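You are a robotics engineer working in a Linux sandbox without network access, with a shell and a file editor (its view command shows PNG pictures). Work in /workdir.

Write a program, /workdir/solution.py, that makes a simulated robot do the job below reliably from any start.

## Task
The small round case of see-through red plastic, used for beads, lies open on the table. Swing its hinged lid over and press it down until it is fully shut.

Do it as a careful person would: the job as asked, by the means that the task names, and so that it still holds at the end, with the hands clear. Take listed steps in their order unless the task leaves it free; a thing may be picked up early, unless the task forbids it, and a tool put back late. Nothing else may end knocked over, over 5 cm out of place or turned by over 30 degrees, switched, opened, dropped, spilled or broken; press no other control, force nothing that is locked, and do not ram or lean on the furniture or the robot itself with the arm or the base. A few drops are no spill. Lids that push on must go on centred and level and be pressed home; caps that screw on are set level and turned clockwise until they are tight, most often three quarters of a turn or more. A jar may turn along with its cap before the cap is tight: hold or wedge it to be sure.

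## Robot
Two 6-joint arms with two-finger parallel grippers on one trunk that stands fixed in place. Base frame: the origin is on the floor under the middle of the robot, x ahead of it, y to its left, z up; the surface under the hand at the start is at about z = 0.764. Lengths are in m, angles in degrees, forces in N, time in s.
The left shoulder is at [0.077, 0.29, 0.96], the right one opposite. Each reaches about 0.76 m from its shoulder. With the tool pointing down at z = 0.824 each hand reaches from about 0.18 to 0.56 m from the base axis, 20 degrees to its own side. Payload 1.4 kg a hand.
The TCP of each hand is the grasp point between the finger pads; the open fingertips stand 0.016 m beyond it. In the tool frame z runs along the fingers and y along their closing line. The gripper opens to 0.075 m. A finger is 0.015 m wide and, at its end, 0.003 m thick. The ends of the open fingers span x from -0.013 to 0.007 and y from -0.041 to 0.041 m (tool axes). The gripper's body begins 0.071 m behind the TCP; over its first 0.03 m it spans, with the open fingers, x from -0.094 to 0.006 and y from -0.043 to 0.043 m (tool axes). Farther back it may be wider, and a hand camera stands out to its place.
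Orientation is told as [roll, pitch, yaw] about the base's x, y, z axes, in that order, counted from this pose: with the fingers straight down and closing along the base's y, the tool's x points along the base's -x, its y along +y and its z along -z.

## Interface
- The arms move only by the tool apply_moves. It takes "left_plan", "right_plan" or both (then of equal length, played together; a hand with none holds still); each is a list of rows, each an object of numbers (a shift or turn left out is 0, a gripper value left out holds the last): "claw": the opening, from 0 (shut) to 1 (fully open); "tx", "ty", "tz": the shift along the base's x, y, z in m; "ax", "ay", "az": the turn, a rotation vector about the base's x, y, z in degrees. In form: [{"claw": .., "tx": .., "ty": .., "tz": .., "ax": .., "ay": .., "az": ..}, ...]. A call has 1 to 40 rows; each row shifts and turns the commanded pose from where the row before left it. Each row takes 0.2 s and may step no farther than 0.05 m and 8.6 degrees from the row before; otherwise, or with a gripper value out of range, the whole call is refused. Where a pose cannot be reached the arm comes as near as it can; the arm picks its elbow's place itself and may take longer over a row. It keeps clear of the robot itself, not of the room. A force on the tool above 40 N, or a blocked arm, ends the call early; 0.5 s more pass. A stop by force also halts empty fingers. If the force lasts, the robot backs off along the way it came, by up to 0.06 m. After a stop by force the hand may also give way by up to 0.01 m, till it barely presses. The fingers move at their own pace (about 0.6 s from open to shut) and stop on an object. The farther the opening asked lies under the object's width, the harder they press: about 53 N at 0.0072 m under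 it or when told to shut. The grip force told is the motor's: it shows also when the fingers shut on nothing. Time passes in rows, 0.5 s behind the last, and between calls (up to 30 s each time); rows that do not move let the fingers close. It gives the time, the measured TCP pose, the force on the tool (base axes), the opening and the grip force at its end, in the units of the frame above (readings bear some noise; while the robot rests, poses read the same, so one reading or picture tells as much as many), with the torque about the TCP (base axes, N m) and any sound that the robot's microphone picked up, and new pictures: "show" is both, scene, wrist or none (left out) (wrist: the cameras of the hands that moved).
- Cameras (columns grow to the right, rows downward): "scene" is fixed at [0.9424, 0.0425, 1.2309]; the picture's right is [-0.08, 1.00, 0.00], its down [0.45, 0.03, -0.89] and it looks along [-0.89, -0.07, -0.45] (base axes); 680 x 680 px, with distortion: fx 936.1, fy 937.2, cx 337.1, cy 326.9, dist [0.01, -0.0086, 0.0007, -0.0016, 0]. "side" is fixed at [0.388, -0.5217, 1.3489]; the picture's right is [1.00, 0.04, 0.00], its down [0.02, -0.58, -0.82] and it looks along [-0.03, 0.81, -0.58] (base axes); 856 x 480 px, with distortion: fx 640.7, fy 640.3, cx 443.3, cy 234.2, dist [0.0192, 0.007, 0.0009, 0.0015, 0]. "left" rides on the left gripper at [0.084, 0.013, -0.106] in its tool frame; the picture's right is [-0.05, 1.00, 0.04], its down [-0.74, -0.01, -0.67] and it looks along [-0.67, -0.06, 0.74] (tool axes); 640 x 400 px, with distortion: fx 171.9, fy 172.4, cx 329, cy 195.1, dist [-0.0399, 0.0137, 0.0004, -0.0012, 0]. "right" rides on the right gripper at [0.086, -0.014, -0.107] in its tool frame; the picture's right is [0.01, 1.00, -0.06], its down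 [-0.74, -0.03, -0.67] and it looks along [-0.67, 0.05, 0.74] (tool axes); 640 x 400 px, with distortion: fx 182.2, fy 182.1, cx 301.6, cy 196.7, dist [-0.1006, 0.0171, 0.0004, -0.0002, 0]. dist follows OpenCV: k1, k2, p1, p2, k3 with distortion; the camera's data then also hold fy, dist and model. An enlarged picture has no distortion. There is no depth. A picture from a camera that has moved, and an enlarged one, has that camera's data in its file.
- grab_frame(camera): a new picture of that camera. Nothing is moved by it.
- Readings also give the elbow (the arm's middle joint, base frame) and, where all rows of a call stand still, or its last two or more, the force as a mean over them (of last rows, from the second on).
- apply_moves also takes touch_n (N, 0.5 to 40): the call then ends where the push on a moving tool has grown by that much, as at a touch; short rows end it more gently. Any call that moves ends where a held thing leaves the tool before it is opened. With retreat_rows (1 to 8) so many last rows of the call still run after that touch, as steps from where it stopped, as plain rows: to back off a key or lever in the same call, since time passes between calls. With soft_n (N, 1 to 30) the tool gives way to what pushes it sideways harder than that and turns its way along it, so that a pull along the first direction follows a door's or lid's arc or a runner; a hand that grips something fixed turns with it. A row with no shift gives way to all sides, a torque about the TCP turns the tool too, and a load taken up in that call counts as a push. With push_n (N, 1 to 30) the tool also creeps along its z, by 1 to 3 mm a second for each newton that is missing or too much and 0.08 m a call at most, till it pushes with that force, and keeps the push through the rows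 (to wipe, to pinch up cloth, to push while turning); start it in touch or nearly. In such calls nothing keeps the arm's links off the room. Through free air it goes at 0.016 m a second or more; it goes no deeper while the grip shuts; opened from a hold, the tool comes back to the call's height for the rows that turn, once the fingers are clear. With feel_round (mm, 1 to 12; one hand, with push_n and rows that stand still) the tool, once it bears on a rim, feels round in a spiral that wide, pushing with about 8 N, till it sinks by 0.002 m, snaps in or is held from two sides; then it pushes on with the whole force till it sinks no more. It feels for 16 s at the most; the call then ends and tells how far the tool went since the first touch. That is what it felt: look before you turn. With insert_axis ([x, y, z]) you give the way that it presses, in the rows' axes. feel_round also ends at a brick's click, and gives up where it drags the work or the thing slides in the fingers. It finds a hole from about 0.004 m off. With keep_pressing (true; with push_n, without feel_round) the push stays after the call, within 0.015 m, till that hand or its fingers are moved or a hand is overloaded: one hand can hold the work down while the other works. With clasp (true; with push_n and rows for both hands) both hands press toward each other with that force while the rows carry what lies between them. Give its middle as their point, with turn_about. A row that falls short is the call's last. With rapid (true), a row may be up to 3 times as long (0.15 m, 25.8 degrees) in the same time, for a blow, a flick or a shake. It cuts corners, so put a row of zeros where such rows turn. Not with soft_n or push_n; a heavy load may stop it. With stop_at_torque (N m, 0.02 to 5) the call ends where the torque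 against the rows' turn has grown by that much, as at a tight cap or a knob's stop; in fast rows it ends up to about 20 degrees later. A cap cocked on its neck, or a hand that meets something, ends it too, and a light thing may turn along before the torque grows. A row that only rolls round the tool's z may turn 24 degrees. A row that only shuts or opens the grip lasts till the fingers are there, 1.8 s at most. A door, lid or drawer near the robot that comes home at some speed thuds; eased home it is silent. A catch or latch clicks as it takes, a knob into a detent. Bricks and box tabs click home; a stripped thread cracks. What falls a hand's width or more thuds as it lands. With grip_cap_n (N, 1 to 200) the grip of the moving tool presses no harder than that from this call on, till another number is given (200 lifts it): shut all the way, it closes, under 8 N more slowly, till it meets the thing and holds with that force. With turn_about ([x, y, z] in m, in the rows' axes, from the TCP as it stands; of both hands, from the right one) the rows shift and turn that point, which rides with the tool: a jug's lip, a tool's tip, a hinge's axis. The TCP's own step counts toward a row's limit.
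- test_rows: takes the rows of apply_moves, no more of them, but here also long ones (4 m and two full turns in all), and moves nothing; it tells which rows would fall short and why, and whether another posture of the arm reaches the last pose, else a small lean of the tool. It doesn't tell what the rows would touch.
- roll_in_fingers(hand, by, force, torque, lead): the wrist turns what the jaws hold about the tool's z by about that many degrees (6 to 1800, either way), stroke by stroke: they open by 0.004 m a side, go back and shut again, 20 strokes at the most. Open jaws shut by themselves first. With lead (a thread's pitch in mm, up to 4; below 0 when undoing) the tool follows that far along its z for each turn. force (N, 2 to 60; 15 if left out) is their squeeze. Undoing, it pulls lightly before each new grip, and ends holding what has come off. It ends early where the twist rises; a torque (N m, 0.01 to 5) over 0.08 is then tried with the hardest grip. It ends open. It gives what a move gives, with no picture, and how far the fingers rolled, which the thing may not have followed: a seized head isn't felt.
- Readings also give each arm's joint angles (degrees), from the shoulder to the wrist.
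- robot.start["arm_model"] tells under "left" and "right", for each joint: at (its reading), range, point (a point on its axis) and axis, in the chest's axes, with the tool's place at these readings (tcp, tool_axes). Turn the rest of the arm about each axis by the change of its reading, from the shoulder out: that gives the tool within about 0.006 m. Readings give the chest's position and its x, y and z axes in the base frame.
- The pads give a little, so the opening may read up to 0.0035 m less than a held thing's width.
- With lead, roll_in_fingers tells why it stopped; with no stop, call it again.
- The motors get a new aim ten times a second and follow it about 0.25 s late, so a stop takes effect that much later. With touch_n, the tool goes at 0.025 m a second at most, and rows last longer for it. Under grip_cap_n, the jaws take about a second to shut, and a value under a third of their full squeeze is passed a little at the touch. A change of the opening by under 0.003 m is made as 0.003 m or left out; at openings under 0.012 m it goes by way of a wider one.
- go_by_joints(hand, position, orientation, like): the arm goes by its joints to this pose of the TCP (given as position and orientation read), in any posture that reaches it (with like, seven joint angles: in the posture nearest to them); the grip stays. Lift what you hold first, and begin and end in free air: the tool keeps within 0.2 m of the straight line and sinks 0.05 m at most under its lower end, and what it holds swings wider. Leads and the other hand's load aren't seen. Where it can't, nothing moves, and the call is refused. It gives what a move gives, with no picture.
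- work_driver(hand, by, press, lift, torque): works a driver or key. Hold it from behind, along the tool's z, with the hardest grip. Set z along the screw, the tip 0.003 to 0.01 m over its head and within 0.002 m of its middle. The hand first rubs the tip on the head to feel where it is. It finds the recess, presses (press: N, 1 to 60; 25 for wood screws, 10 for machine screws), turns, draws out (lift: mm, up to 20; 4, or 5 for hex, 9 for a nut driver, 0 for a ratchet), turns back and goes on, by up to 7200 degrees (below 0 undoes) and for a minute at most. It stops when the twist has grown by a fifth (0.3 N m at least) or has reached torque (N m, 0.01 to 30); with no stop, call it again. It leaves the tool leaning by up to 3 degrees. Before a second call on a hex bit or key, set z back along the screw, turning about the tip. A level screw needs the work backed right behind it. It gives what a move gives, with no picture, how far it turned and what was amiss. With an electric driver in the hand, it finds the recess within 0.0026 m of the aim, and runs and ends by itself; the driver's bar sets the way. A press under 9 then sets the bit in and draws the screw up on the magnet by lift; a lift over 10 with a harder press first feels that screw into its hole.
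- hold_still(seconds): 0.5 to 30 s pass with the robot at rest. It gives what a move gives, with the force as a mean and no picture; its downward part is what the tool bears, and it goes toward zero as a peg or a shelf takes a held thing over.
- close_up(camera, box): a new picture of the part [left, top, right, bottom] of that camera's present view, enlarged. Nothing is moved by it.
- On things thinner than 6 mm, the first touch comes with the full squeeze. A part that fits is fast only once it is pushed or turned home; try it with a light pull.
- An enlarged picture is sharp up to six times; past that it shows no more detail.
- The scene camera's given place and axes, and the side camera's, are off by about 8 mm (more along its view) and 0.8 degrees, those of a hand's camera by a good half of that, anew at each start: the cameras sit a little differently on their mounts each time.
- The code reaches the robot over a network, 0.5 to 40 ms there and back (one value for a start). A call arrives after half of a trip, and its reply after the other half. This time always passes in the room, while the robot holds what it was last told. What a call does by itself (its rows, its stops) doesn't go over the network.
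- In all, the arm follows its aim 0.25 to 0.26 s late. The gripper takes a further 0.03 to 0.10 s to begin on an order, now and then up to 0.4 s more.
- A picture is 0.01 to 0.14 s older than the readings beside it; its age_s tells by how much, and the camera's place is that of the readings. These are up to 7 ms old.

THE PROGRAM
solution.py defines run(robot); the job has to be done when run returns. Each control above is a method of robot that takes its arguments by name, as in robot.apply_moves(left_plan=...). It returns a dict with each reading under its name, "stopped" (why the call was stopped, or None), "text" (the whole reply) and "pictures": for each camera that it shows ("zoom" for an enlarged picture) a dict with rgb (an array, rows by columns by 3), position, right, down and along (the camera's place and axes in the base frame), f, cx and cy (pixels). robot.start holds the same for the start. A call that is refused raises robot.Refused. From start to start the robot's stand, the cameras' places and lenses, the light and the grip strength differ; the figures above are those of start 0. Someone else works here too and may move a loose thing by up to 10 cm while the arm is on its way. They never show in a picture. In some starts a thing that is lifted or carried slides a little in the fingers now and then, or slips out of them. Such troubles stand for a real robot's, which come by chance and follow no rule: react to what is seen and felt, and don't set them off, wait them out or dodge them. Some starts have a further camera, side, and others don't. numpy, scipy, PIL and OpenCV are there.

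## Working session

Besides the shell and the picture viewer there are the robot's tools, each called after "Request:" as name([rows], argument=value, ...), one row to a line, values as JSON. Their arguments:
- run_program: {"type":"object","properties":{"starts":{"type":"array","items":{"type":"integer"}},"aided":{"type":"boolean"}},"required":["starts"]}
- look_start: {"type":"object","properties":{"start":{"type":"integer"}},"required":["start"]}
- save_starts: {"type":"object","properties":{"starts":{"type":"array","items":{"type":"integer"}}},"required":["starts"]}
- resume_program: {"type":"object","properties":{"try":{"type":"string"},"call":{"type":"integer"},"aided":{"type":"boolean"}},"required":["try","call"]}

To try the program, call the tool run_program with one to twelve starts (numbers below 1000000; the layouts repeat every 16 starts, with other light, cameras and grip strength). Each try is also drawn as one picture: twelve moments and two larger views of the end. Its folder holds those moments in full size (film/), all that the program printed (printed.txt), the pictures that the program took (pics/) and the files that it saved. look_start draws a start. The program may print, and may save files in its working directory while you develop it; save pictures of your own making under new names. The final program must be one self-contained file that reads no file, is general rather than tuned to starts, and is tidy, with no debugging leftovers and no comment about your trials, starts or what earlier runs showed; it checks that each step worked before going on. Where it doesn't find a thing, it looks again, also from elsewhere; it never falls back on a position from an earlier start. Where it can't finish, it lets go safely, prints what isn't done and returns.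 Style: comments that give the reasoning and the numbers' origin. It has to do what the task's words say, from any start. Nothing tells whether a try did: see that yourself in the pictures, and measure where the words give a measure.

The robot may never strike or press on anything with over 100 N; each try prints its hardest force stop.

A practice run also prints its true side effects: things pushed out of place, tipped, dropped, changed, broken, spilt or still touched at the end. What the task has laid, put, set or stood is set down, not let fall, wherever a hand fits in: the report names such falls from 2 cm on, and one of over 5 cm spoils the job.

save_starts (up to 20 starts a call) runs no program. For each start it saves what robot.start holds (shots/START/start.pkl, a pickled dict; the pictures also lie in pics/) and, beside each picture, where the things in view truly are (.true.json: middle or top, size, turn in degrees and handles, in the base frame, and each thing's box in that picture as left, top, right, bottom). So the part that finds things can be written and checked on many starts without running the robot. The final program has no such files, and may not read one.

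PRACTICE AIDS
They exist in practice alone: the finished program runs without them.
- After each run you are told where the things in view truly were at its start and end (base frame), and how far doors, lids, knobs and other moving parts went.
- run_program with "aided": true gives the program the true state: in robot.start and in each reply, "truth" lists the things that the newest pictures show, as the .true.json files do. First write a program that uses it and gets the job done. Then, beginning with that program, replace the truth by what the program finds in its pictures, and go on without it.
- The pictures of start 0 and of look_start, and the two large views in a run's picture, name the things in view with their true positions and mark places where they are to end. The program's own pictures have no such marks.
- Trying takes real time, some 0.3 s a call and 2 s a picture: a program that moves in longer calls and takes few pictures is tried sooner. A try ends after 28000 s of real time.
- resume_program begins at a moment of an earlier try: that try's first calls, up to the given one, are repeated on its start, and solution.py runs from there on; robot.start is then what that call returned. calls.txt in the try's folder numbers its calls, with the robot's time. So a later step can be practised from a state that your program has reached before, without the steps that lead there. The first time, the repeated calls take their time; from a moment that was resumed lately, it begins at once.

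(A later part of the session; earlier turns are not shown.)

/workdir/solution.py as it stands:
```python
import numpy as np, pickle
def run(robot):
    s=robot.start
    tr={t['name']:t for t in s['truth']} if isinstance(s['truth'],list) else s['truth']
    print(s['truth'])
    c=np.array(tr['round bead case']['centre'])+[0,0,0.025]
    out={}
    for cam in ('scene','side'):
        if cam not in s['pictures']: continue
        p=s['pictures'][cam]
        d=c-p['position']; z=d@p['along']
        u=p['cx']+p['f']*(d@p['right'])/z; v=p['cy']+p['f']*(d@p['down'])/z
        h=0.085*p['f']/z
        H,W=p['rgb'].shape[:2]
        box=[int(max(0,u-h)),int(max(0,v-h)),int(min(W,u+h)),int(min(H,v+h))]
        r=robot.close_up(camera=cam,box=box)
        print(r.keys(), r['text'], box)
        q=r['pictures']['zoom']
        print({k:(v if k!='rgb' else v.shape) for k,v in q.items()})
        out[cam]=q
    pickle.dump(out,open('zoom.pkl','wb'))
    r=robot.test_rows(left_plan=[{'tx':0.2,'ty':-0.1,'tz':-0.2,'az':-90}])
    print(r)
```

Request:
run_program(starts=[0,5,7], aided=true)

```text
start 0: the program ran to its end; ended at 0 s after 3 calls; force stops 0; side effects: none; picture: runs/002_start0/film.png
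truly, at the start (base frame, m): bead case lid middle [0.488, -0.01, 0.873], turned to 125.0 degrees (shut 0.0, open 130.0); round bead case middle [0.488, -0.008, 0.802], turned -88.0 degrees; wooden bead middle [0.489, -0.024, 0.774], turned -78.0 degrees; wooden bead middle [0.487, -0.008, 0.774], turned -78.0 degrees; wooden bead middle [0.488, 0.007, 0.774], turned -80.0 degrees; white paper sheet middle [0.598, 0.155, 0.764], its own corners [[0.45, 0.251, 0.764], [0.468, 0.036, 0.764], [0.746, 0.059, 0.764], [0.728, 0.274, 0.764]], 100% lying open; white paper strip middle [0.52, -0.383, 0.764], its own corners [[0.463, -0.243, 0.764], [0.452, -0.518, 0.764], [0.577, -0.523, 0.764], [0.588, -0.248, 0.764]], 100% lying open; teaspoon middle [0.588, 0.014, 0.771], turned 4.0 degrees; sponge middle [0.578, 0.335, 0.78]; plywood gift tag middle [0.486, 0.448, 0.765], turned -121.0 degrees; gem bowl middle [0.694, -0.089, 0.803], turned -113.0 degrees
truly, at the end (base frame, m): bead case lid middle [0.488, -0.01, 0.873], turned to 125.0 degrees (shut 0.0, open 130.0); round bead case middle [0.488, -0.008, 0.802], turned -88.0 degrees; wooden bead middle [0.489, -0.024, 0.774], turned -78.0 degrees; wooden bead middle [0.487, -0.008, 0.774], turned -78.0 degrees; wooden bead middle [0.488, 0.007, 0.774], turned -80.0 degrees; white paper sheet middle [0.598, 0.155, 0.764], its own corners [[0.45, 0.251, 0.764], [0.468, 0.036, 0.764], [0.746, 0.059, 0.764], [0.728, 0.274, 0.764]], 100% lying open; white paper strip middle [0.52, -0.383, 0.764], its own corners [[0.463, -0.243, 0.764], [0.452, -0.518, 0.764], [0.577, -0.523, 0.764], [0.588, -0.248, 0.764]], 100% lying open; teaspoon middle [0.588, 0.014, 0.771], turned 4.0 degrees; sponge middle [0.578, 0.335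, 0.78]; plywood gift tag middle [0.486, 0.448, 0.765], turned -121.0 degrees; gem bowl middle [0.694, -0.089, 0.803], turned -113.0 degrees
truly, parts that move: bead case lid turns from 0 (shut) to 130 (open) degrees: 125 at the start, 125 to 125 on the way, 125 at the end
s at the shoulder); short by 0.042 m and 12.0 degrees; no clear posture reaches the last pose from here; it does with the tool turned by [0.0, -15.0, 0.0] degrees about the base axes)', 'left hand would fall short': 'row 1 (row 1: joint 4 at its end (1 is at the shoulder); short by 0.042 m and 12.0 degrees; no clear posture reaches the last pose from here; it does with the tool turned by [0.0, -15.0, 0.0] degrees about the base axes)', 'truth': [{'name': 'bead case lid', 'centre': [0.488, -0.01, 0.873], 'moves': 'turns', 'axis': [-1.0, -0.03, 0.0], 'pivot': [0.488, -0.008, 0.842], 'now': 125.0, 'shut_open': [0.0, 130.0]}, {'name': 'round bead case', 'centre': [0.488, -0.008, 0.802], 'size': [0.083, 0.024, 0.078], 'yaw': -88.0, 'tilt': 0, 'foot_top_z': [0.764, 0.841]}, {'name': 'wooden bead', 'centre': [0.489, -0.024, 0.774], 'size': [0.016, 0.016, 0.016], 'yaw': -78.0, 'tilt': 90, 'foot_top_z': [0.764, 0.785]}, {'name': 'wooden bead', 'centre': [0.487, -0.008, 0.774], 'size': [0.016, 0.016, 0.016], 'yaw': -78.0, 'tilt': 78, 'foot_top_z': [0.763, 0.785]}, {'name': 'wooden bead', 'centre': [0.488, 0.007, 0.774], 'size': [0.016, 0.016, 0.016], 'yaw': -80.0, 'tilt': 72, 'foot_top_z': [0.764, 0.785]}, {'name': 'white paper sheet', 'centre': [0.598, 0.155, 0.764], 'corners': [[0.746, 0.059, 0.764], [0.728, 0.274, 0.764], [0.45, 0.251, 0.764], [0.468, 0.036, 0.764]], 'top_z': 0.764, 'own_corners': [[0.45, 0.251, 0.764], [0.468, 0.036, 0.764], [0.746, 0.059, 0.764], [0.728, 0.274, 0.764]], 'lies_open': 1.0},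 {'name': 'white paper strip', 'centre': [0.52, -0.383, 0.764], 'corners': [[0.588, -0.248, 0.764], [0.463, -0.243, 0.764], [0.452, -0.518, 0.764], [0.577, -0.523, 0.764]], 'top_z': 0.764, 'own_corners': [[0.463, -0.243, 0.764], [0.452, -0.518, 0.764], [0.577, -0.523, 0.764], [0.588, -0.248, 0.764]], 'lies_open': 1.0}, {'name': 'teaspoon', 'centre': [0.588, 0.014, 0.771], 'size': [0.14, 0.029, 0.014], 'yaw': 4.0, 'tilt': 0, 'foot_top_z': [0.764, 0.778], 'handles': [[0.568, 0.013, 0.77]]}, {'name': 'sponge', 'centre': [0.578, 0.335, 0.78], 'corners': [[0.631, 0.339, 0.767], [0.554, 0.383, 0.767], [0.524, 0.331, 0.767], [0.601, 0.286, 0.78]], 'top_z': 0.795}, {'name': 'plywood gift tag', 'centre': [0.486, 0.448, 0.765], 'size': [0.11, 0.062, 0.003], 'yaw': -121.0, 'tilt': 0, 'foot_top_z': [0.764, 0.767]}, {'name': 'gem bowl', 'centre': [0.694, -0.089, 0.803], 'size': [0.148, 0.144, 0.079], 'yaw': -113.0, 'tilt': 0, 'foot_top_z': [0.764, 0.842]}], 'pictures': {}}

start 5: the program ran to its end; ended at 0 s after 3 calls; force stops 0; side effects: none; picture: runs/002_start5/film.png
truly, at the start (base frame, m): bead case lid middle [0.517, -0.011, 0.863], turned to 125.0 degrees (shut 0.0, open 130.0); round bead case middle [0.517, -0.01, 0.792], turned -90.0 degrees; wooden bead middle [0.517, -0.026, 0.764], turned -80.0 degrees; teaspoon middle [0.622, -0.01, 0.76], turned -8.0 degrees; white paper strip middle [0.538, -0.385, 0.753], its own corners [[0.485, -0.243, 0.753], [0.466, -0.518, 0.753], [0.591, -0.526, 0.753], [0.609, -0.252, 0.753]], 100% lying open; white paper sheet middle [0.631, 0.15, 0.753], its own corners [[0.486, 0.251, 0.753], [0.498, 0.035, 0.753], [0.777, 0.05, 0.753], [0.765, 0.266, 0.753]], 100% lying open; gem bowl middle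 [0.718, -0.121, 0.793], turned -36.0 degrees
truly, at the end (base frame, m): bead case lid middle [0.517, -0.011, 0.863], turned to 125.0 degrees (shut 0.0, open 130.0); round bead case middle [0.517, -0.01, 0.792], turned -90.0 degrees; wooden bead middle [0.517, -0.026, 0.764], turned -80.0 degrees; teaspoon middle [0.622, -0.01, 0.76], turned -8.0 degrees; white paper strip middle [0.538, -0.385, 0.753], its own corners [[0.485, -0.243, 0.753], [0.466, -0.518, 0.753], [0.591, -0.526, 0.753], [0.609, -0.252, 0.753]], 100% lying open; white paper sheet middle [0.631, 0.15, 0.753], its own corners [[0.486, 0.251, 0.753], [0.498, 0.035, 0.753], [0.777, 0.05, 0.753], [0.765, 0.266, 0.753]], 100% lying open; gem bowl middle [0.718, -0.121, 0.793], turned -36.0 degrees
truly, parts that move: bead case lid turns from 0 (shut) to 130 (open) degrees: 125 at the start, 125 to 125 on the way, 125 at the end
ray([-0.9744, -0.0148, -0.2245]), 'f': 2174.4, 'cx': 299.6, 'cy': -143.2, 'age_s': 0.082, 'rgb': (680, 680, 3)}
dict_keys(['stopped', 'text', '3.33 times; it has an f, cx and cy of its own', 'truth', 'pictures']) 3.33 times; it has an f, cx and cy of its own [463, 277, 606, 420]
{'position': array([ 0.2206, -0.4823,  1.3641]), 'right': array([ 0.9394, -0.3428,  0.    ]), 'down': array([-0.1992, -0.5459, -0.8138]), 'along': array([ 0.279 ,  0.7645, -0.5811]), 'f': 2136.2, 'cx': 100.2, 'cy': -119.1, 'age_s': 0.085, 'rgb': (479, 856, 3)}
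{'stopped': None, 'text': 'left hand would fall short: row 1 (row 1: the arm would meet the other arm; short by 0.212 m and 63.0 degrees; no clear posture reaches the last pose from here; it does with the tool turned by [-15.0, 0.0, 0.0] degrees about the base axes)', 'left hand would fall short': 'row 1 (row 1: the arm would meet the other arm; short by 0.212 m and 63.0 degrees; no clear posture reaches the last pose from here; it does with the tool turned by [-15.0, 0.0, 0.0] degrees about the base axes)', 'truth': [{'name': 'bead case lid', 'centre': [0.517, -0.011, 0.863], 'moves': 'turns', 'axis': [-1.0, 0.0, 0.0], 'pivot': [0.517, -0.01, 0.831], 'now': 125.0, 'shut_open': [0.0, 130.0]}, {'name': 'round bead case', 'centre': [0.517, -0.01, 0.792], 'size': [0.083, 0.024, 0.078], 'yaw': -90.0, 'tilt': 0, 'foot_top_z': [0.753, 0.831]}, {'name': 'wooden bead', 'centre': [0.517, -0.026, 0.764], 'size': [0.016, 0.016, 0.016], 'yaw': -80.0, 'tilt': 90, 'foot_top_z': [0.753, 0.775]}, {'name': 'teaspoon', 'centre': [0.622, -0.01, 0.76], 'size': [0.14, 0.029, 0.014], 'yaw': -8.0, 'tilt': 0, 'foot_top_z': [0.753, 0.767], 'handles': [[0.603, -0.007, 0.76]]}, {'name': 'white paper strip', 'centre': [0.538, -0.385, 0.753], 'corners': [[0.609, -0.252, 0.753], [0.485, -0.243, 0.753], [0.466, -0.518, 0.753], [0.591, -0.526, 0.753]], 'top_z': 0.753, 'own_corners': [[0.485, -0.243, 0.753], [0.466, -0.518, 0.753], [0.591, -0.526, 0.753], [0.609, -0.252, 0.753]], 'lies_open': 1.0}, {'name': 'white paper sheet', 'centre': [0.631, 0.15, 0.753], 'corners': [[0.777, 0.05, 0.753], [0.765, 0.266, 0.753], [0.486, 0.251, 0.753], [0.498, 0.035, 0.753]], 'top_z': 0.753, 'own_corners': [[0.486, 0.251, 0.753], [0.498, 0.035, 0.753], [0.777, 0.05, 0.753], [0.765, 0.266, 0.753]], 'lies_open': 1.0}, {'name':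 'gem bowl', 'centre': [0.718, -0.121, 0.793], 'size': [0.148, 0.144, 0.079], 'yaw': -36.0, 'tilt': 0, 'foot_top_z': [0.753, 0.832]}], 'pictures': {}}

start 7: the program ran to its end; ended at 0 s after 3 calls; force stops 0; side effects: none; picture: runs/002_start7/film.png
truly, at the start (base frame, m): bead case lid middle [0.52, -0.041, 0.866], turned to 125.0 degrees (shut 0.0, open 130.0); round bead case middle [0.52, -0.04, 0.795], turned -95.0 degrees; white paper strip middle [0.509, -0.416, 0.757], its own corners [[0.469, -0.27, 0.757], [0.426, -0.542, 0.757], [0.549, -0.561, 0.757], [0.592, -0.29, 0.757]], 100% lying open; teaspoon middle [0.622, -0.029, 0.764], turned -3.0 degrees
truly, at the end (base frame, m): bead case lid middle [0.52, -0.041, 0.866], turned to 125.0 degrees (shut 0.0, open 130.0); round bead case middle [0.52, -0.04, 0.795], turned -95.0 degrees; white paper strip middle [0.509, -0.416, 0.757], its own corners [[0.469, -0.27, 0.757], [0.426, -0.542, 0.757], [0.549, -0.561, 0.757], [0.592, -0.29, 0.757]], 100% lying open; teaspoon middle [0.622, -0.029, 0.764], turned -3.0 degrees
truly, parts that move: bead case lid turns from 0 (shut) to 130 (open) degrees: 125 at the start, 125 to 125 on the way, 125 at the end
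, [0.426, -0.542, 0.757], [0.549, -0.561, 0.757], [0.592, -0.29, 0.757]], 'lies_open': 1.0}, {'name': 'teaspoon', 'centre': [0.622, -0.029, 0.764], 'size': [0.14, 0.029, 0.014], 'yaw': -3.0, 'tilt': 0, 'foot_top_z': [0.756, 0.771], 'handles': [[0.602, -0.028, 0.763]]}]
dict_keys(['stopped', 'text', '2.73 times; it has an f, cx and cy of its own', 'truth', 'pictures']) 2.73 times; it has an f, cx and cy of its own [395, 423, 643, 672]
{'position': array([ 0.8186, -0.4957,  1.1951]), 'right': array([0.7005, 0.7136, 0.    ]), 'down': array([ 0.267 , -0.2621, -0.9274]), 'along': array([-0.6618,  0.6496, -0.3742]), 'f': 2527.1, 'cx': -121.5, 'cy': -252.1, 'age_s': 0.041, 'rgb': (680, 680, 3)}
dict_keys(['stopped', 'text', '4.21 times; it has an f, cx and cy of its own', 'truth', 'pictures']) 4.21 times; it has an f, cx and cy of its own [366, 301, 479, 414]
{'position': array([1.1786, 0.0926, 1.5414]), 'right': array([-0.1834,  0.983 ,  0.    ]), 'down': array([ 0.5918,  0.1104, -0.7985]), 'along': array([-0.7849, -0.1465, -0.602 ]), 'f': 2723.3, 'cx': 457.7, 'cy': -242.8, 'age_s': 0.049, 'rgb': (479, 856, 3)}
{'stopped': None, 'text': 'left hand would fall short: row 1 (row 1: joint 4 at its end (1 is at the shoulder); short by 0.073 m and 21.0 degrees; no clear posture reaches the last pose from here; it does with the tool turned by [0.0, -15.0, 0.0] degrees about the base axes)', 'left hand would fall short': 'row 1 (row 1: joint 4 at its end (1 is at the shoulder); short by 0.073 m and 21.0 degrees; no clear posture reaches the last pose from here; it does with the tool turned by [0.0, -15.0, 0.0] degrees about the base axes)', 'truth': [{'name': 'bead case lid', 'centre': [0.52, -0.041, 0.866], 'moves': 'turns', 'axis': [-1.0, 0.08, 0.0], 'pivot': [0.52, -0.04, 0.835], 'now':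 125.0, 'shut_open': [0.0, 130.0]}, {'name': 'round bead case', 'centre': [0.52, -0.04, 0.795], 'size': [0.083, 0.024, 0.078], 'yaw': -95.0, 'tilt': 0, 'foot_top_z': [0.757, 0.834]}, {'name': 'white paper strip', 'centre': [0.509, -0.416, 0.757], 'corners': [[0.592, -0.29, 0.757], [0.469, -0.27, 0.757], [0.426, -0.542, 0.757], [0.549, -0.561, 0.757]], 'top_z': 0.757, 'own_corners': [[0.469, -0.27, 0.757], [0.426, -0.542, 0.757], [0.549, -0.561, 0.757], [0.592, -0.29, 0.757]], 'lies_open': 1.0}, {'name': 'teaspoon', 'centre': [0.622, -0.029, 0.764], 'size': [0.14, 0.029, 0.014], 'yaw': -3.0, 'tilt': 0, 'foot_top_z': [0.756, 0.771], 'handles': [[0.602, -0.028, 0.763]]}], 'pictures': {}}
```

```bash
cd /workdir; ls -R runs/002_start0 | head -40; cat runs/002_start0/calls.txt; python3 -c "
import pickle
from PIL import Image
im=Image.new('RGB',(3*600,600+340))
for i,s in enumerate((0,5,7)):
    d=pickle.load(open(f'runs/002_start{s}/zoom.pkl','rb'))
    im.paste(Image.fromarray(d['scene']['rgb']).resize((600,600)),(i*600,0))
    im.paste(Image.fromarray(d['side']['rgb']).resize((600,336)),(i*600,600))
im.save('dev/z.png')
"
```

```text
runs/002_start0:
calls.txt
film
film.png
pics
printed.txt
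solution.py
zoom.pkl

runs/002_start0/film:
00_0s.png
01_0s.png
02_0s.png
03_0s.png
04_0s.png
05_0s.png
06_0s.png
07_0s.png
08_0s.png
09_0s.png
10_0s.png
11_0s.png

runs/002_start0/pics:
000_left.json
000_left.png
000_right.json
000_right.png
000_scene.json
000_scene.png
000_side.json
000_side.png
001_zoom.json
001_zoom.png
002_zoom.json
002_zoom.png
1 0.1 s close_up
2 0.1 s close_up
3 0.1 s test_rows
```

View /workdir/dev/z.png

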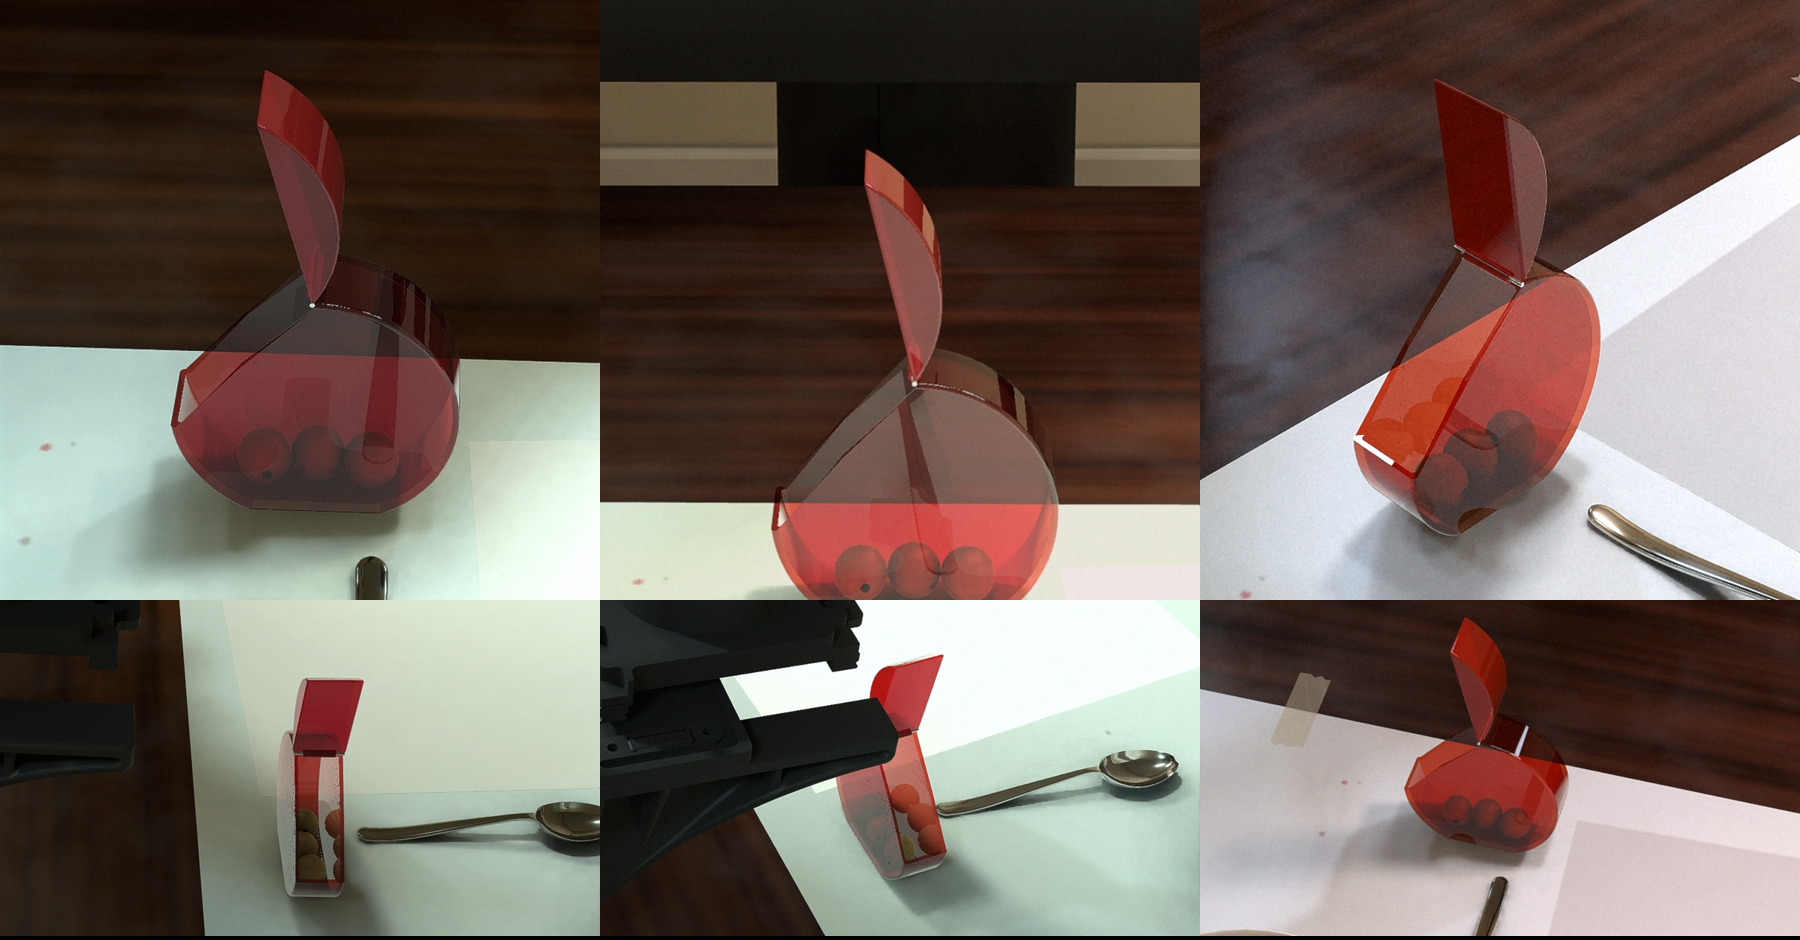

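```bash
cd /workdir; cat > dev/kin.py <<'EOF'
import numpy as np, pickle
from scipy.spatial.transform import Rotation as Rot
from scipy.optimize import least_squares
R0=np.diag([-1.,1,-1])
class Arm:
    def __init__(s,start,side):
        m=start['arm_model'][side]; s.at=np.array(m['at']); s.rng=np.array(m['range']); s.pt=np.array(m['point']); s.ax=np.array(m['axis'])
        s.tcp=np.array(m['tcp']); s.T=np.array(m['tool_axes']).T
        s.cp=np.array(start['chest position']); s.cR=np.array(start['chest axes']).T
        s.idx=[0,1,3,4,5,6]
    def fk(s,q,links=False):
        R=np.eye(3); t=np.zeros(3); L=[]
        for i in s.idx:
            L.append(s.cp+s.cR@(R@s.pt[i]+t))
            Ri=Rot.from_rotvec(s.ax[i]/np.linalg.norm(s.ax[i])*np.radians(q[i]-s.at[i])).as_matrix()
            t=t+R@(s.pt[i]-Ri@s.pt[i]); R=R@Ri
        p,Rr=s.cp+s.cR@(R@s.tcp+t), s.cR@R@s.T
        return (p,Rr,L) if links else (p,Rr)
    def ik(s,p,R,q0=None):
        q=np.array(s.at if q0 is None else q0,float)
        def f(x):
            q[s.idx]=x; a,b=s.fk(q)
            return np.r_[(a-p),0.1*Rot.from_matrix(b@R.T).as_rotvec()]
        r=least_squares(f,np.clip(q[s.idx],s.rng[s.idx,0]+.1,s.rng[s.idx,1]-.1),bounds=(s.rng[s.idx,0],s.rng[s.idx,1]))
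        q[s.idx]=r.x
        return q,np.linalg.norm(r.fun)
if __name__=='__main__':
    st=pickle.load(open('shots/0/start.pkl','rb'))
    a=Arm(st,'right')
    np.set_printoptions(precision=0,suppress=True)
    for x,y in [(0.38,-0.05),(0.455,-0.07),(0.49,-0.03),(0.54,-0.01),(0.506,0.06),(0.6,0.05),(0.54,0.15),(0.64,-0.02)]:
      for z in (0.84,0.92):
        out=[]
        for roll in (0,20):
            for pitch in (0,10,20,30,40,50,60):
                R=Rot.from_euler('yx',[-pitch,roll],degrees=True).as_matrix()@R0
                q,e=a.ik(np.array([x,y,z]),R)
                if e<1e-3: out.append((roll,pitch,q[a.idx]));break
        print(x,y,z,out)
    for s in range(16):
        st=pickle.load(open(f'shots/{s}/start.pkl','rb'))
        p=st['pictures']
        print(s,st['chest position'],st['left_position'],st['right_position'],st['right_orientation'],p['scene']['position'].tolist(),p['scene']['f'],p['right']['f'],p['right']['rgb'].shape)
EOF
python3 dev/kin.py
```

```text
0.38 -0.05 0.84 [(0, 0, array([35., 43., 77., 59., 90., 34.])), (20, 0, array([28., 35., 94., 41., 72., 29.]))]
0.38 -0.05 0.92 [(0, 0, array([35., 40., 64., 76., 90., 34.])), (20, 0, array([28., 30., 83., 57., 72., 29.]))]
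0.455 -0.07 0.84 [(0, 0, array([28., 58., 50., 72., 90., 28.])), (20, 0, array([22., 49., 70., 54., 71., 23.]))]
0.455 -0.07 0.92 [(0, 10, array([29., 45., 55., 72., 95., 29.])), (20, 0, array([22., 46., 56., 70., 71., 23.]))]
0.49 -0.03 0.84 [(0, 10, array([31., 64., 38., 70., 95., 31.])), (20, 0, array([24., 64., 42., 66., 72., 26.]))]
0.49 -0.03 0.92 [(0, 20, array([ 33.,  50.,  46.,  67., 101.,  31.])), (20, 10, array([25., 48., 52., 62., 77., 29.]))]
0.54 -0.01 0.84 [(0, 30, array([ 34.,  57.,  54.,  43., 106.,  30.])), (20, 10, array([25., 74., 20., 67., 77., 29.]))]
0.54 -0.01 0.92 [(0, 30, array([ 34.,  58.,  33.,  63., 106.,  30.])), (20, 20, array([27., 55., 41., 57., 82., 32.]))]
0.506 0.06 0.84 [(0, 30, array([ 42.,  64.,  40.,  53., 110.,  38.])), (20, 10, array([33., 78., 14., 69., 79., 37.]))]
0.506 0.06 0.92 [(0, 40, array([ 44.,  52.,  48.,  49., 117.,  36.])), (20, 20, array([35., 58., 36., 59., 86., 40.]))]
0.6 0.05 0.84 [(0, 50, array([ 38.,  67.,  44.,  26., 118.,  27.])), (20, 40, array([32., 62., 51., 23., 97., 37.]))]
0.6 0.05 0.92 [(0, 50, array([ 38.,  72.,  14.,  50., 118.,  27.])), (20, 40, array([32., 62., 34., 41., 97., 37.]))]
0.54 0.15 0.84 [(0, 60, array([ 52.,  72.,  39.,  22., 133.,  32.])), (20, 40, array([ 44.,  69.,  37.,  32., 105.,  46.]))]
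0.54 0.15 0.92 [(0, 60, array([ 52.,  75.,  14.,  43., 133.,  32.])), (20, 50, array([ 47.,  59.,  44.,  29., 114.,  45.]))]
0.64 -0.02 0.84 [(0, 50, array([ 30.,  63.,  51.,  20., 113.,  21.])), (20, 40, array([24., 63., 50., 23., 91., 31.]))]
0.64 -0.02 0.92 [(0, 50, array([ 30.,  62.,  36.,  37., 113.,  21.])), (20, 40, array([24., 63., 32., 41., 91., 31.]))]
0 [-0.0, -0.0, 0.9601] [0.3073, 0.128, 1.0075] [0.298, -0.1494, 0.9846] [0.1, -0.1, 0.2] [0.9424, 0.0425, 1.2309] 936.1 182.2 (400, 640, 3)
1 [-0.0, -0.0, 0.9598] [0.3109, 0.1252, 0.9751] [0.3146, -0.1088, 0.975] [0.4, 0.2, 0.0] [0.9174, 0.3519, 1.1592] 908.6 213.9 (400, 640, 3)
2 [0.0, -0.0001, 0.96] [0.2634, 0.0656, 1.0077] [0.2792, -0.1818, 1.0159] [0.4, 0.1, -0.1] [0.9717, 0.1625, 1.1428] 908.6 155.7 (400, 640, 3)
3 [-0.0001, -0.0, 0.9601] [0.3211, 0.228, 0.9867] [0.2636, -0.072, 0.9872] [0.1, -0.3, 0.2] [0.9291, 0.2883, 1.2236] 936.1 202.1 (400, 640, 3)
4 [-0.0, 0.0, 0.96] [0.2634, 0.0705, 0.9812] [0.3096, -0.1321, 0.9846] [0.4, -1.1, 0.2] [0.9623, 0.1026, 1.1011] 936.1 180.7 (400, 640, 3)
5 [0.0, 0.0001, 0.9602] [0.2646, 0.0695, 0.9747] [0.3128, -0.1162, 0.9746] [0.5, -0.4, 0.2] [1.0117, -0.0126, 1.0917] 926.8 166.1 (400, 640, 3)
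6 [0.0002, -0.0001, 0.9599] [0.2614, 0.0697, 0.9822] [0.308, -0.125, 0.9821] [0.3, 0.2, 0.2] [1.0079, -0.1008, 1.0761] 936.1 156.7 (400, 640, 3)
7 [-0.0, 0.0001, 0.9601] [0.2645, 0.0627, 1.0168] [0.3363, -0.2052, 0.9774] [0.4, 0.1, 0.0] [0.8186, -0.4957, 1.1951] 926.8 177.2 (400, 640, 3)
8 [0.0001, -0.0001, 0.9599] [0.3136, 0.1116, 0.9844] [0.3251, -0.2217, 0.9834] [0.3, 0.2, -0.1] [0.8859, 0.2418, 1.0703] 917.7 202.9 (400, 640, 3)
9 [-0.0, 0.0001, 0.96] [0.2895, 0.1651, 0.9898] [0.3079, -0.1228, 0.9896] [-0.2, 0.7, 0.0] [0.8491, 0.3853, 1.1978] 917.7 192.0 (400, 640, 3)
10 [-0.0001, -0.0001, 0.9601] [0.2666, 0.0529, 0.9829] [0.2943, -0.1558, 0.9824] [0.4, 0.0, 0.1] [0.9291, 0.1247, 1.1464] 945.5 187.2 (400, 640, 3)
11 [0.0, 0.0, 0.9599] [0.3031, 0.1415, 1.0199] [0.3419, -0.1983, 0.9758] [-0.3, -0.1, 0.0] [1.0305, -0.0437, 1.0688] 917.7 193.1 (400, 640, 3)
12 [-0.0001, 0.0, 0.96] [0.2655, 0.0678, 0.9773] [0.298, -0.1461, 1.0055] [0.2, 0.4, 0.1] [0.947, -0.0063, 1.1055] 945.5 256.9 (400, 640, 3)
13 [0.0002, -0.0001, 0.9601] [0.2957, 0.1504, 1.017] [0.311, -0.1185, 0.9889] [0.6, 0.0, 0.0] [0.9719, 0.0384, 1.1261] 945.5 177.9 (400, 640, 3)
14 [-0.0002, 0.0001, 0.9602] [0.2653, 0.0675, 0.9865] [0.2937, -0.1579, 0.9868] [0.6, -0.1, 0.0] [0.9148, 0.0776, 1.2363] 926.8 199.2 (400, 640, 3)
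15 [0.0001, -0.0001, 0.9598] [0.314, 0.1158, 0.9864] [0.2888, -0.1661, 0.9862] [0.3, 0.2, 0.0] [0.8477, -0.4459, 1.0799] 936.1 196.0 (400, 640, 3)
```

```bash
cd /workdir; cat > dev/base.py <<'EOF'
import numpy as np, pickle
from scipy.spatial.transform import Rotation as Rot
R0=np.diag([-1.,1,-1])
np.set_printoptions(precision=4,suppress=True,linewidth=200)
def log(*a):
    with open('log.txt','a') as f: print(*a,file=f)
class Hand:
    def __init__(s,robot,side):
        s.robot=robot; s.side=side; s.take(robot.start); s.p,s.R=s.mp.copy(),s.mR.copy()
    def take(s,r):
        s.r=r
        s.mp=np.array(r[s.side+'_position']); s.mR=Rot.from_euler('xyz',r[s.side+'_orientation'],degrees=True).as_matrix()@R0
        s.F=np.array(r[s.side+'_force'])
    def go(s,p,R=None,step=0.03,claw=None,hold=0,**kw):
        R=s.R if R is None else R
        d=np.array(p)-s.p; w=Rot.from_matrix(R@s.R.T).as_rotvec(degrees=True)
        n=int(max(1,np.ceil(np.linalg.norm(d)/step),np.ceil(np.linalg.norm(w)/7)))
        row=dict(zip(('tx','ty','tz','ax','ay','az'),map(float,np.r_[d,w]/n)))
        if claw is not None: row['claw']=claw
        r=s.robot.apply_moves(**{s.side+'_plan':[row]*n+[{'tx':0.}]*hold},**kw)
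        s.take(r); s.p,s.R=np.array(p,float),R
        if r['stopped']: log('STOP',r['stopped']); s.p=s.mp.copy()
        return r
def truth(r): return {t['name']:t for t in r['truth']}
def zoom(robot,cam,p,c,size):
    d=c-p['position']; z=d@p['along']
    u=p['cx']+p['f']*(d@p['right'])/z; v=p['cy']+p['f']*(d@p['down'])/z
    h=size*p['f']/z
    H,W=p['rgb'].shape[:2]
    box=[int(max(0,u-h)),int(max(0,v-h)),int(min(W,u+h)),int(min(H,v+h))]
    return robot.close_up(camera=cam,box=box)['pictures']['zoom']
def state(h,tag):
    t=truth(h.r); c=t.get('round bead case',{}); l=t.get('bead case lid',{})
    extra={k:v for k,v in h.r.items() if not k.startswith(('left_','right_','chest')) and k not in('text','truth','pictures','t','stopped')}
    log(tag,'t',h.r['t'],'err',np.round((h.mp-h.p)*1000,1),np.round(Rot.from_matrix(h.mR@h.R.T).as_rotvec(degrees=True),1),'F',h.F,'lid',l.get('now'),'piv',l.get('pivot'),'yaw',c.get('yaw'),'tilt',c.get('tilt'),extra or '')
EOF
cat dev/base.py > solution.py; cat >> solution.py <<'EOF'
def run(robot):
    L=Hand(robot,'left'); h=Hand(robot,'right')
    L.go([0.27,0.28,1.0]); state(L,'left')
    t=truth(L.r); piv=np.array(t['bead case lid']['pivot'])
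    R=Rot.from_euler('yx',[-35,10],degrees=True).as_matrix()@R0
    r=h.go(piv+[-0.07,0.0,0.08],R,claw=0,show='both'); state(h,'look')
    zoom(robot,'right',r['pictures']['right'],piv,0.09)
    t=truth(h.r); piv=np.array(t['bead case lid']['pivot']); a=-np.array(t['bead case lid']['axis']); a/=np.linalg.norm(a); up=np.array([0,0,1.]); u=np.cross(a,up)
    tip=R@np.array([0,0,0.016])
    def to(uu,zz,**kw): return h.go(piv+u*uu+up*zz-tip,**kw)
    to(-0.03,0.085); r=to(-0.03,0.04,show='both'); state(h,'behind')
    zoom(robot,'right',r['pictures']['right'],piv,0.09); zoom(robot,'scene',r['pictures']['scene'],piv,0.09); zoom(robot,'side',robot.start['pictures']['side'],piv,0.09)
    for uu,zz in [(-0.015,0.04),(-0.005,0.04),(0.005,0.04),(0.015,0.038),(0.025,0.033),(0.032,0.025),(0.035,0.015),(0.033,0.008),(0.03,0.003),(0.028,0),(0.027,-0.003),(0.026,-0.006),(0.0255,-0.009),(0.025,-0.012),(0.0245,-0.015),(0.024,-0.018),(0.0235,-0.021)]:
        r=to(uu,zz,step=0.005); state(h,(uu,zz))
    r=h.go(h.p,show='both')
    zoom(robot,'right',r['pictures']['right'],piv,0.09); zoom(robot,'scene',r['pictures']['scene'],piv,0.09); zoom(robot,'side',robot.start['pictures']['side'],piv,0.09)
    to(0.03,0.05,step=0.01); state(h,'up')
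EOF
```

```text
(no output)
```

Request:
run_program(starts=[0], aided=true)

```text
start 0: the program ran to its end; ended at 24 s after 30 calls; force stops 0; side effects: none; picture: runs/003_start0/film.png
truly, at the start (base frame, m): bead case lid middle [0.488, -0.01, 0.873], turned to 125.0 degrees (shut 0.0, open 130.0); round bead case middle [0.488, -0.008, 0.802], turned -88.0 degrees; wooden bead middle [0.489, -0.024, 0.774], turned -78.0 degrees; wooden bead middle [0.487, -0.008, 0.774], turned -78.0 degrees; wooden bead middle [0.488, 0.007, 0.774], turned -80.0 degrees; white paper sheet middle [0.598, 0.155, 0.764], its own corners [[0.45, 0.251, 0.764], [0.468, 0.036, 0.764], [0.746, 0.059, 0.764], [0.728, 0.274, 0.764]], 100% lying open; white paper strip middle [0.52, -0.383, 0.764], its own corners [[0.463, -0.243, 0.764], [0.452, -0.518, 0.764], [0.577, -0.523, 0.764], [0.588, -0.248, 0.764]], 100% lying open; teaspoon middle [0.588, 0.014, 0.771], turned 4.0 degrees; sponge middle [0.578, 0.335, 0.78]; plywood gift tag middle [0.486, 0.448, 0.765], turned -121.0 degrees; gem bowl middle [0.694, -0.089, 0.803], turned -113.0 degrees
truly, at the end (base frame, m): bead case lid middle [0.488, -0.025, 0.824], turned to 4.2 degrees (shut 0.0, open 130.0); round bead case middle [0.488, 0.001, 0.802], turned -90.0 degrees; wooden bead middle [0.488, -0.014, 0.774], turned -79.0 degrees; wooden bead middle [0.486, 0.001, 0.774], turned -79.0 degrees; wooden bead middle [0.488, 0.017, 0.774], turned -81.0 degrees; teaspoon middle [0.588, 0.014, 0.771], turned 4.0 degrees; gem bowl middle [0.694, -0.089, 0.803], turned -113.0 degrees; white paper sheet middle [0.598, 0.155, 0.764], its own corners [[0.45, 0.251, 0.764], [0.468, 0.036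, 0.764], [0.746, 0.059, 0.764], [0.728, 0.274, 0.764]], 100% lying open; plywood gift tag middle [0.486, 0.448, 0.765], turned -121.0 degrees; white paper strip middle [0.52, -0.383, 0.764], its own corners [[0.463, -0.243, 0.764], [0.452, -0.518, 0.764], [0.577, -0.523, 0.764], [0.588, -0.248, 0.764]], 100% lying open; sponge middle [0.578, 0.335, 0.78]; LED tea light middle [0.86, -0.004, 0.781], turned -84.0 degrees; paint dish middle [0.839, 0.086, 0.777], turned -68.0 degrees; heart print vase middle [0.637, -0.413, 0.836], turned -130.0 degrees; large wooden heart middle [0.819, 0.178, 0.767], turned -34.0 degrees
truly, parts that move: bead case lid turns from 0 (shut) to 130 (open) degrees: 125 at the start, 4.2 to 125 on the way, 4.2 at the end
```

```bash
cd /workdir; d=$(ls -d runs/* | tail -1); echo $d; cat $d/log.txt; ls $d/pics
```

```text
runs/003_start0
left t 1.8 err [0.2 0.6 0.1] [0.5 0.4 0.1] F [ 4.  -0.2  2.7] lid 125.0 piv [0.488, -0.008, 0.842] yaw -88.0 tilt 0 {"left joints allow a turn about the tool's z of": [130.0, -120.0]}
look t 3.7 err [ 0.6 -0.8  6.1] [ 0.4 -0.4 -0.1] F [1.6 1.4 2.9] lid 125.0 piv [0.488, -0.008, 0.842] yaw -88.0 tilt 0 {"right joints allow a turn about the tool's z of": [70.0, -160.0]}
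behind t 5.8 err [0.4 1.9 7. ] [ 0.3 -0.6 -0.3] F [-1.1 -0.7  0.7] lid 125.0 piv [0.488, -0.008, 0.842] yaw -88.0 tilt 0 {"right joints allow a turn about the tool's z of": [80.0, -160.0]}
(-0.015, 0.04) t 7.1 err [-1.8  0.5 -5.9] [-0.6  0.6 -0.2] F [ 4.2  4.9 -0.7] lid 121.0 piv [0.488, -0.008, 0.842] yaw -88.0 tilt 0 {"right joints allow a turn about the tool's z of": [80.0, -160.0]}
(-0.005, 0.04) t 8.0 err [-1.2  1.5 -4.8] [-0.4  0.4 -0.2] F [ 3.5  5.2 -1. ] lid 105.3 piv [0.488, -0.008, 0.842] yaw -88.0 tilt 0 {"right joints allow a turn about the tool's z of": [80.0, -160.0]}
(0.005, 0.04) t 9.2 err [-1.2  0.8 -5.2] [-0.6  0.6 -0.2] F [ 2.6  2.6 -0.7] lid 83.2 piv [0.488, -0.008, 0.842] yaw -88.0 tilt 0 {"right joints allow a turn about the tool's z of": [80.0, -160.0]}
(0.015, 0.038) t 10.3 err [-0.4  0.9 -5. ] [-0.6  0.6 -0.3] F [ 4.8  4.  -1.1] lid 67.9 piv [0.488, -0.008, 0.842] yaw -88.0 tilt 0 {"right joints allow a turn about the tool's z of": [80.0, -150.0]}
(0.025, 0.033) t 11.4 err [-1.3  1.  -4.8] [-0.5  0.6 -0.1] F [2.8 2.9 0. ] lid 54.4 piv [0.488, -0.008, 0.842] yaw -88.0 tilt 0 {"right joints allow a turn about the tool's z of": [80.0, -150.0]}
(0.032, 0.025) t 12.6 err [-1.4  0.8 -4.2] [-0.6  0.6 -0.3] F [ 3.8  3.2 -0.4] lid 41.9 piv [0.488, -0.008, 0.842] yaw -88.0 tilt 0 {"right joints allow a turn about the tool's z of": [80.0, -150.0]}
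(0.035, 0.015) t 13.7 err [-0.3  0.6 -0.7] [-0.3  0.1 -0.3] F [2.  2.5 1.6] lid 32.4 piv [0.488, -0.008, 0.842] yaw -88.0 tilt 0 {"right joints allow a turn about the tool's z of": [80.0, -150.0]}
(0.033, 0.008) t 14.6 err [1.4 0.8 6.2] [ 0.2 -0.6 -0.3] F [-0.5  0.2  1.7] lid 32.4 piv [0.488, -0.008, 0.842] yaw -88.0 tilt 0 {"right joints allow a turn about the tool's z of": [80.0, -150.0]}
(0.03, 0.003) t 15.6 err [ 1.4 -0.5  6.2] [ 0.1 -0.5 -0.1] F [ 0.6 -0.4  1.4] lid 24.7 piv [0.488, -0.008, 0.842] yaw -88.0 tilt 0 {"right joints allow a turn about the tool's z of": [80.0, -150.0]}
(0.028, 0) t 16.3 err [ 1.2 -1.4  5.6] [ 0.1 -0.4  0. ] F [0.8 0.  2.1] lid 17.4 piv [0.488, -0.008, 0.842] yaw -88.0 tilt 0 {"right joints allow a turn about the tool's z of": [80.0, -150.0]}
(0.027, -0.003) t 17.0 err [ 1.7 -0.9  6.1] [ 0.1 -0.5  0.1] F [ 0.2 -1.2  2.1] lid 12.6 piv [0.488, -0.008, 0.842] yaw -88.0 tilt 0 {"right joints allow a turn about the tool's z of": [80.0, -150.0]}
(0.026, -0.006) t 17.8 err [ 1.9 -1.1  6. ] [ 0.1 -0.4  0.1] F [ 0.5 -0.4  1.4] lid 4.7 piv [0.488, -0.008, 0.842] yaw -88.0 tilt 0 {"right joints allow a turn about the tool's z of": [80.0, -150.0]}
(0.0255, -0.009) t 18.5 err [ 2.3 -0.4  7.5] [ 0.2 -0.5  0.1] F [ 0.2 -1.5  2.1] lid 4.2 piv [0.488, -0.008, 0.842] yaw -88.0 tilt 0 {"right joints allow a turn about the tool's z of": [80.0, -150.0]}
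(0.025, -0.012) t 19.2 err [ 2.7 -0.6  7.8] [ 0.2 -0.6  0.1] F [2.  0.1 2.1] lid 4.2 piv [0.488, -0.006, 0.842] yaw -89.0 tilt 0 {"right joints allow a turn about the tool's z of": [80.0, -150.0]}
(0.0245, -0.015) t 19.9 err [ 2.7 -1.1  7.6] [ 0.2 -0.6  0.1] F [ 1.4 -0.3  1.4] lid 4.2 piv [0.488, -0.003, 0.842] yaw -90.0 tilt 0 {"right joints allow a turn about the tool's z of": [80.0, -150.0]}
(0.024, -0.018) t 20.7 err [ 3.1 -1.   7.6] [ 0.1 -0.5  0.1] F [-0.7 -0.3  2.7] lid 4.2 piv [0.488, 0.0, 0.842] yaw -90.0 tilt 0 {"right joints allow a turn about the tool's z of": [80.0, -150.0]}
(0.0235, -0.021) t 21.4 err [ 3.1 -1.3  7.6] [ 0.1 -0.5  0.1] F [ 1.  -1.1  2.5] lid 4.2 piv [0.488, 0.001, 0.842] yaw -90.0 tilt 0 {"right joints allow a turn about the tool's z of": [80.0, -150.0]}
up t 24.4 err [-2.2 -1.  -8.4] [-0.6  0.7 -0. ] F [ 1.1  0.9 -1.7] lid 4.2 piv [0.488, 0.001, 0.842] yaw -90.0 tilt 0 {"right joints allow a turn about the tool's z of": [80.0, -150.0]}
000_left.json
000_left.png
000_right.json
000_right.png
000_scene.json
000_scene.png
000_side.json
000_side.png
002_right.json
002_right.png
002_scene.json
002_scene.png
003_zoom.json
003_zoom.png
005_right.json
005_right.png
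005_scene.json
005_scene.png
006_zoom.json
006_zoom.png
007_zoom.json
007_zoom.png
008_zoom.json
008_zoom.png
028_right.json
028_right.png
028_scene.json
028_scene.png
029_zoom.json
029_zoom.png
030_zoom.json
030_zoom.png
031_zoom.json
031_zoom.png
```

```bash
cd /workdir; cat > dev/mont.py <<'EOF'
import sys
from PIL import Image
def mont(files,out,h=400,cols=3):
    ims=[Image.open(f).convert('RGB') if isinstance(f,str) else Image.fromarray(f) for f in files]; ims=[i.resize((int(i.width*h/i.height),h)) for i in ims]
    rows=[ims[i:i+cols] for i in range(0,len(ims),cols)]
    W=max(sum(i.width for i in r) for r in rows); m=Image.new('RGB',(W,h*len(rows)))
    for k,r in enumerate(rows):
        x=0
        for i in r: m.paste(i,(x,k*h)); x+=i.width
    m.save(out)
if __name__=='__main__': mont(sys.argv[3:],'dev/m.png',int(sys.argv[1]),int(sys.argv[2]))
EOF
d=runs/003_start0/pics; python3 dev/mont.py 380 3 $d/002_right.png $d/002_scene.png $d/003_zoom.png $d/00[678]_zoom.png $d/029_zoom.png $d/03[01]_zoom.png
```

```text
(no output)
```

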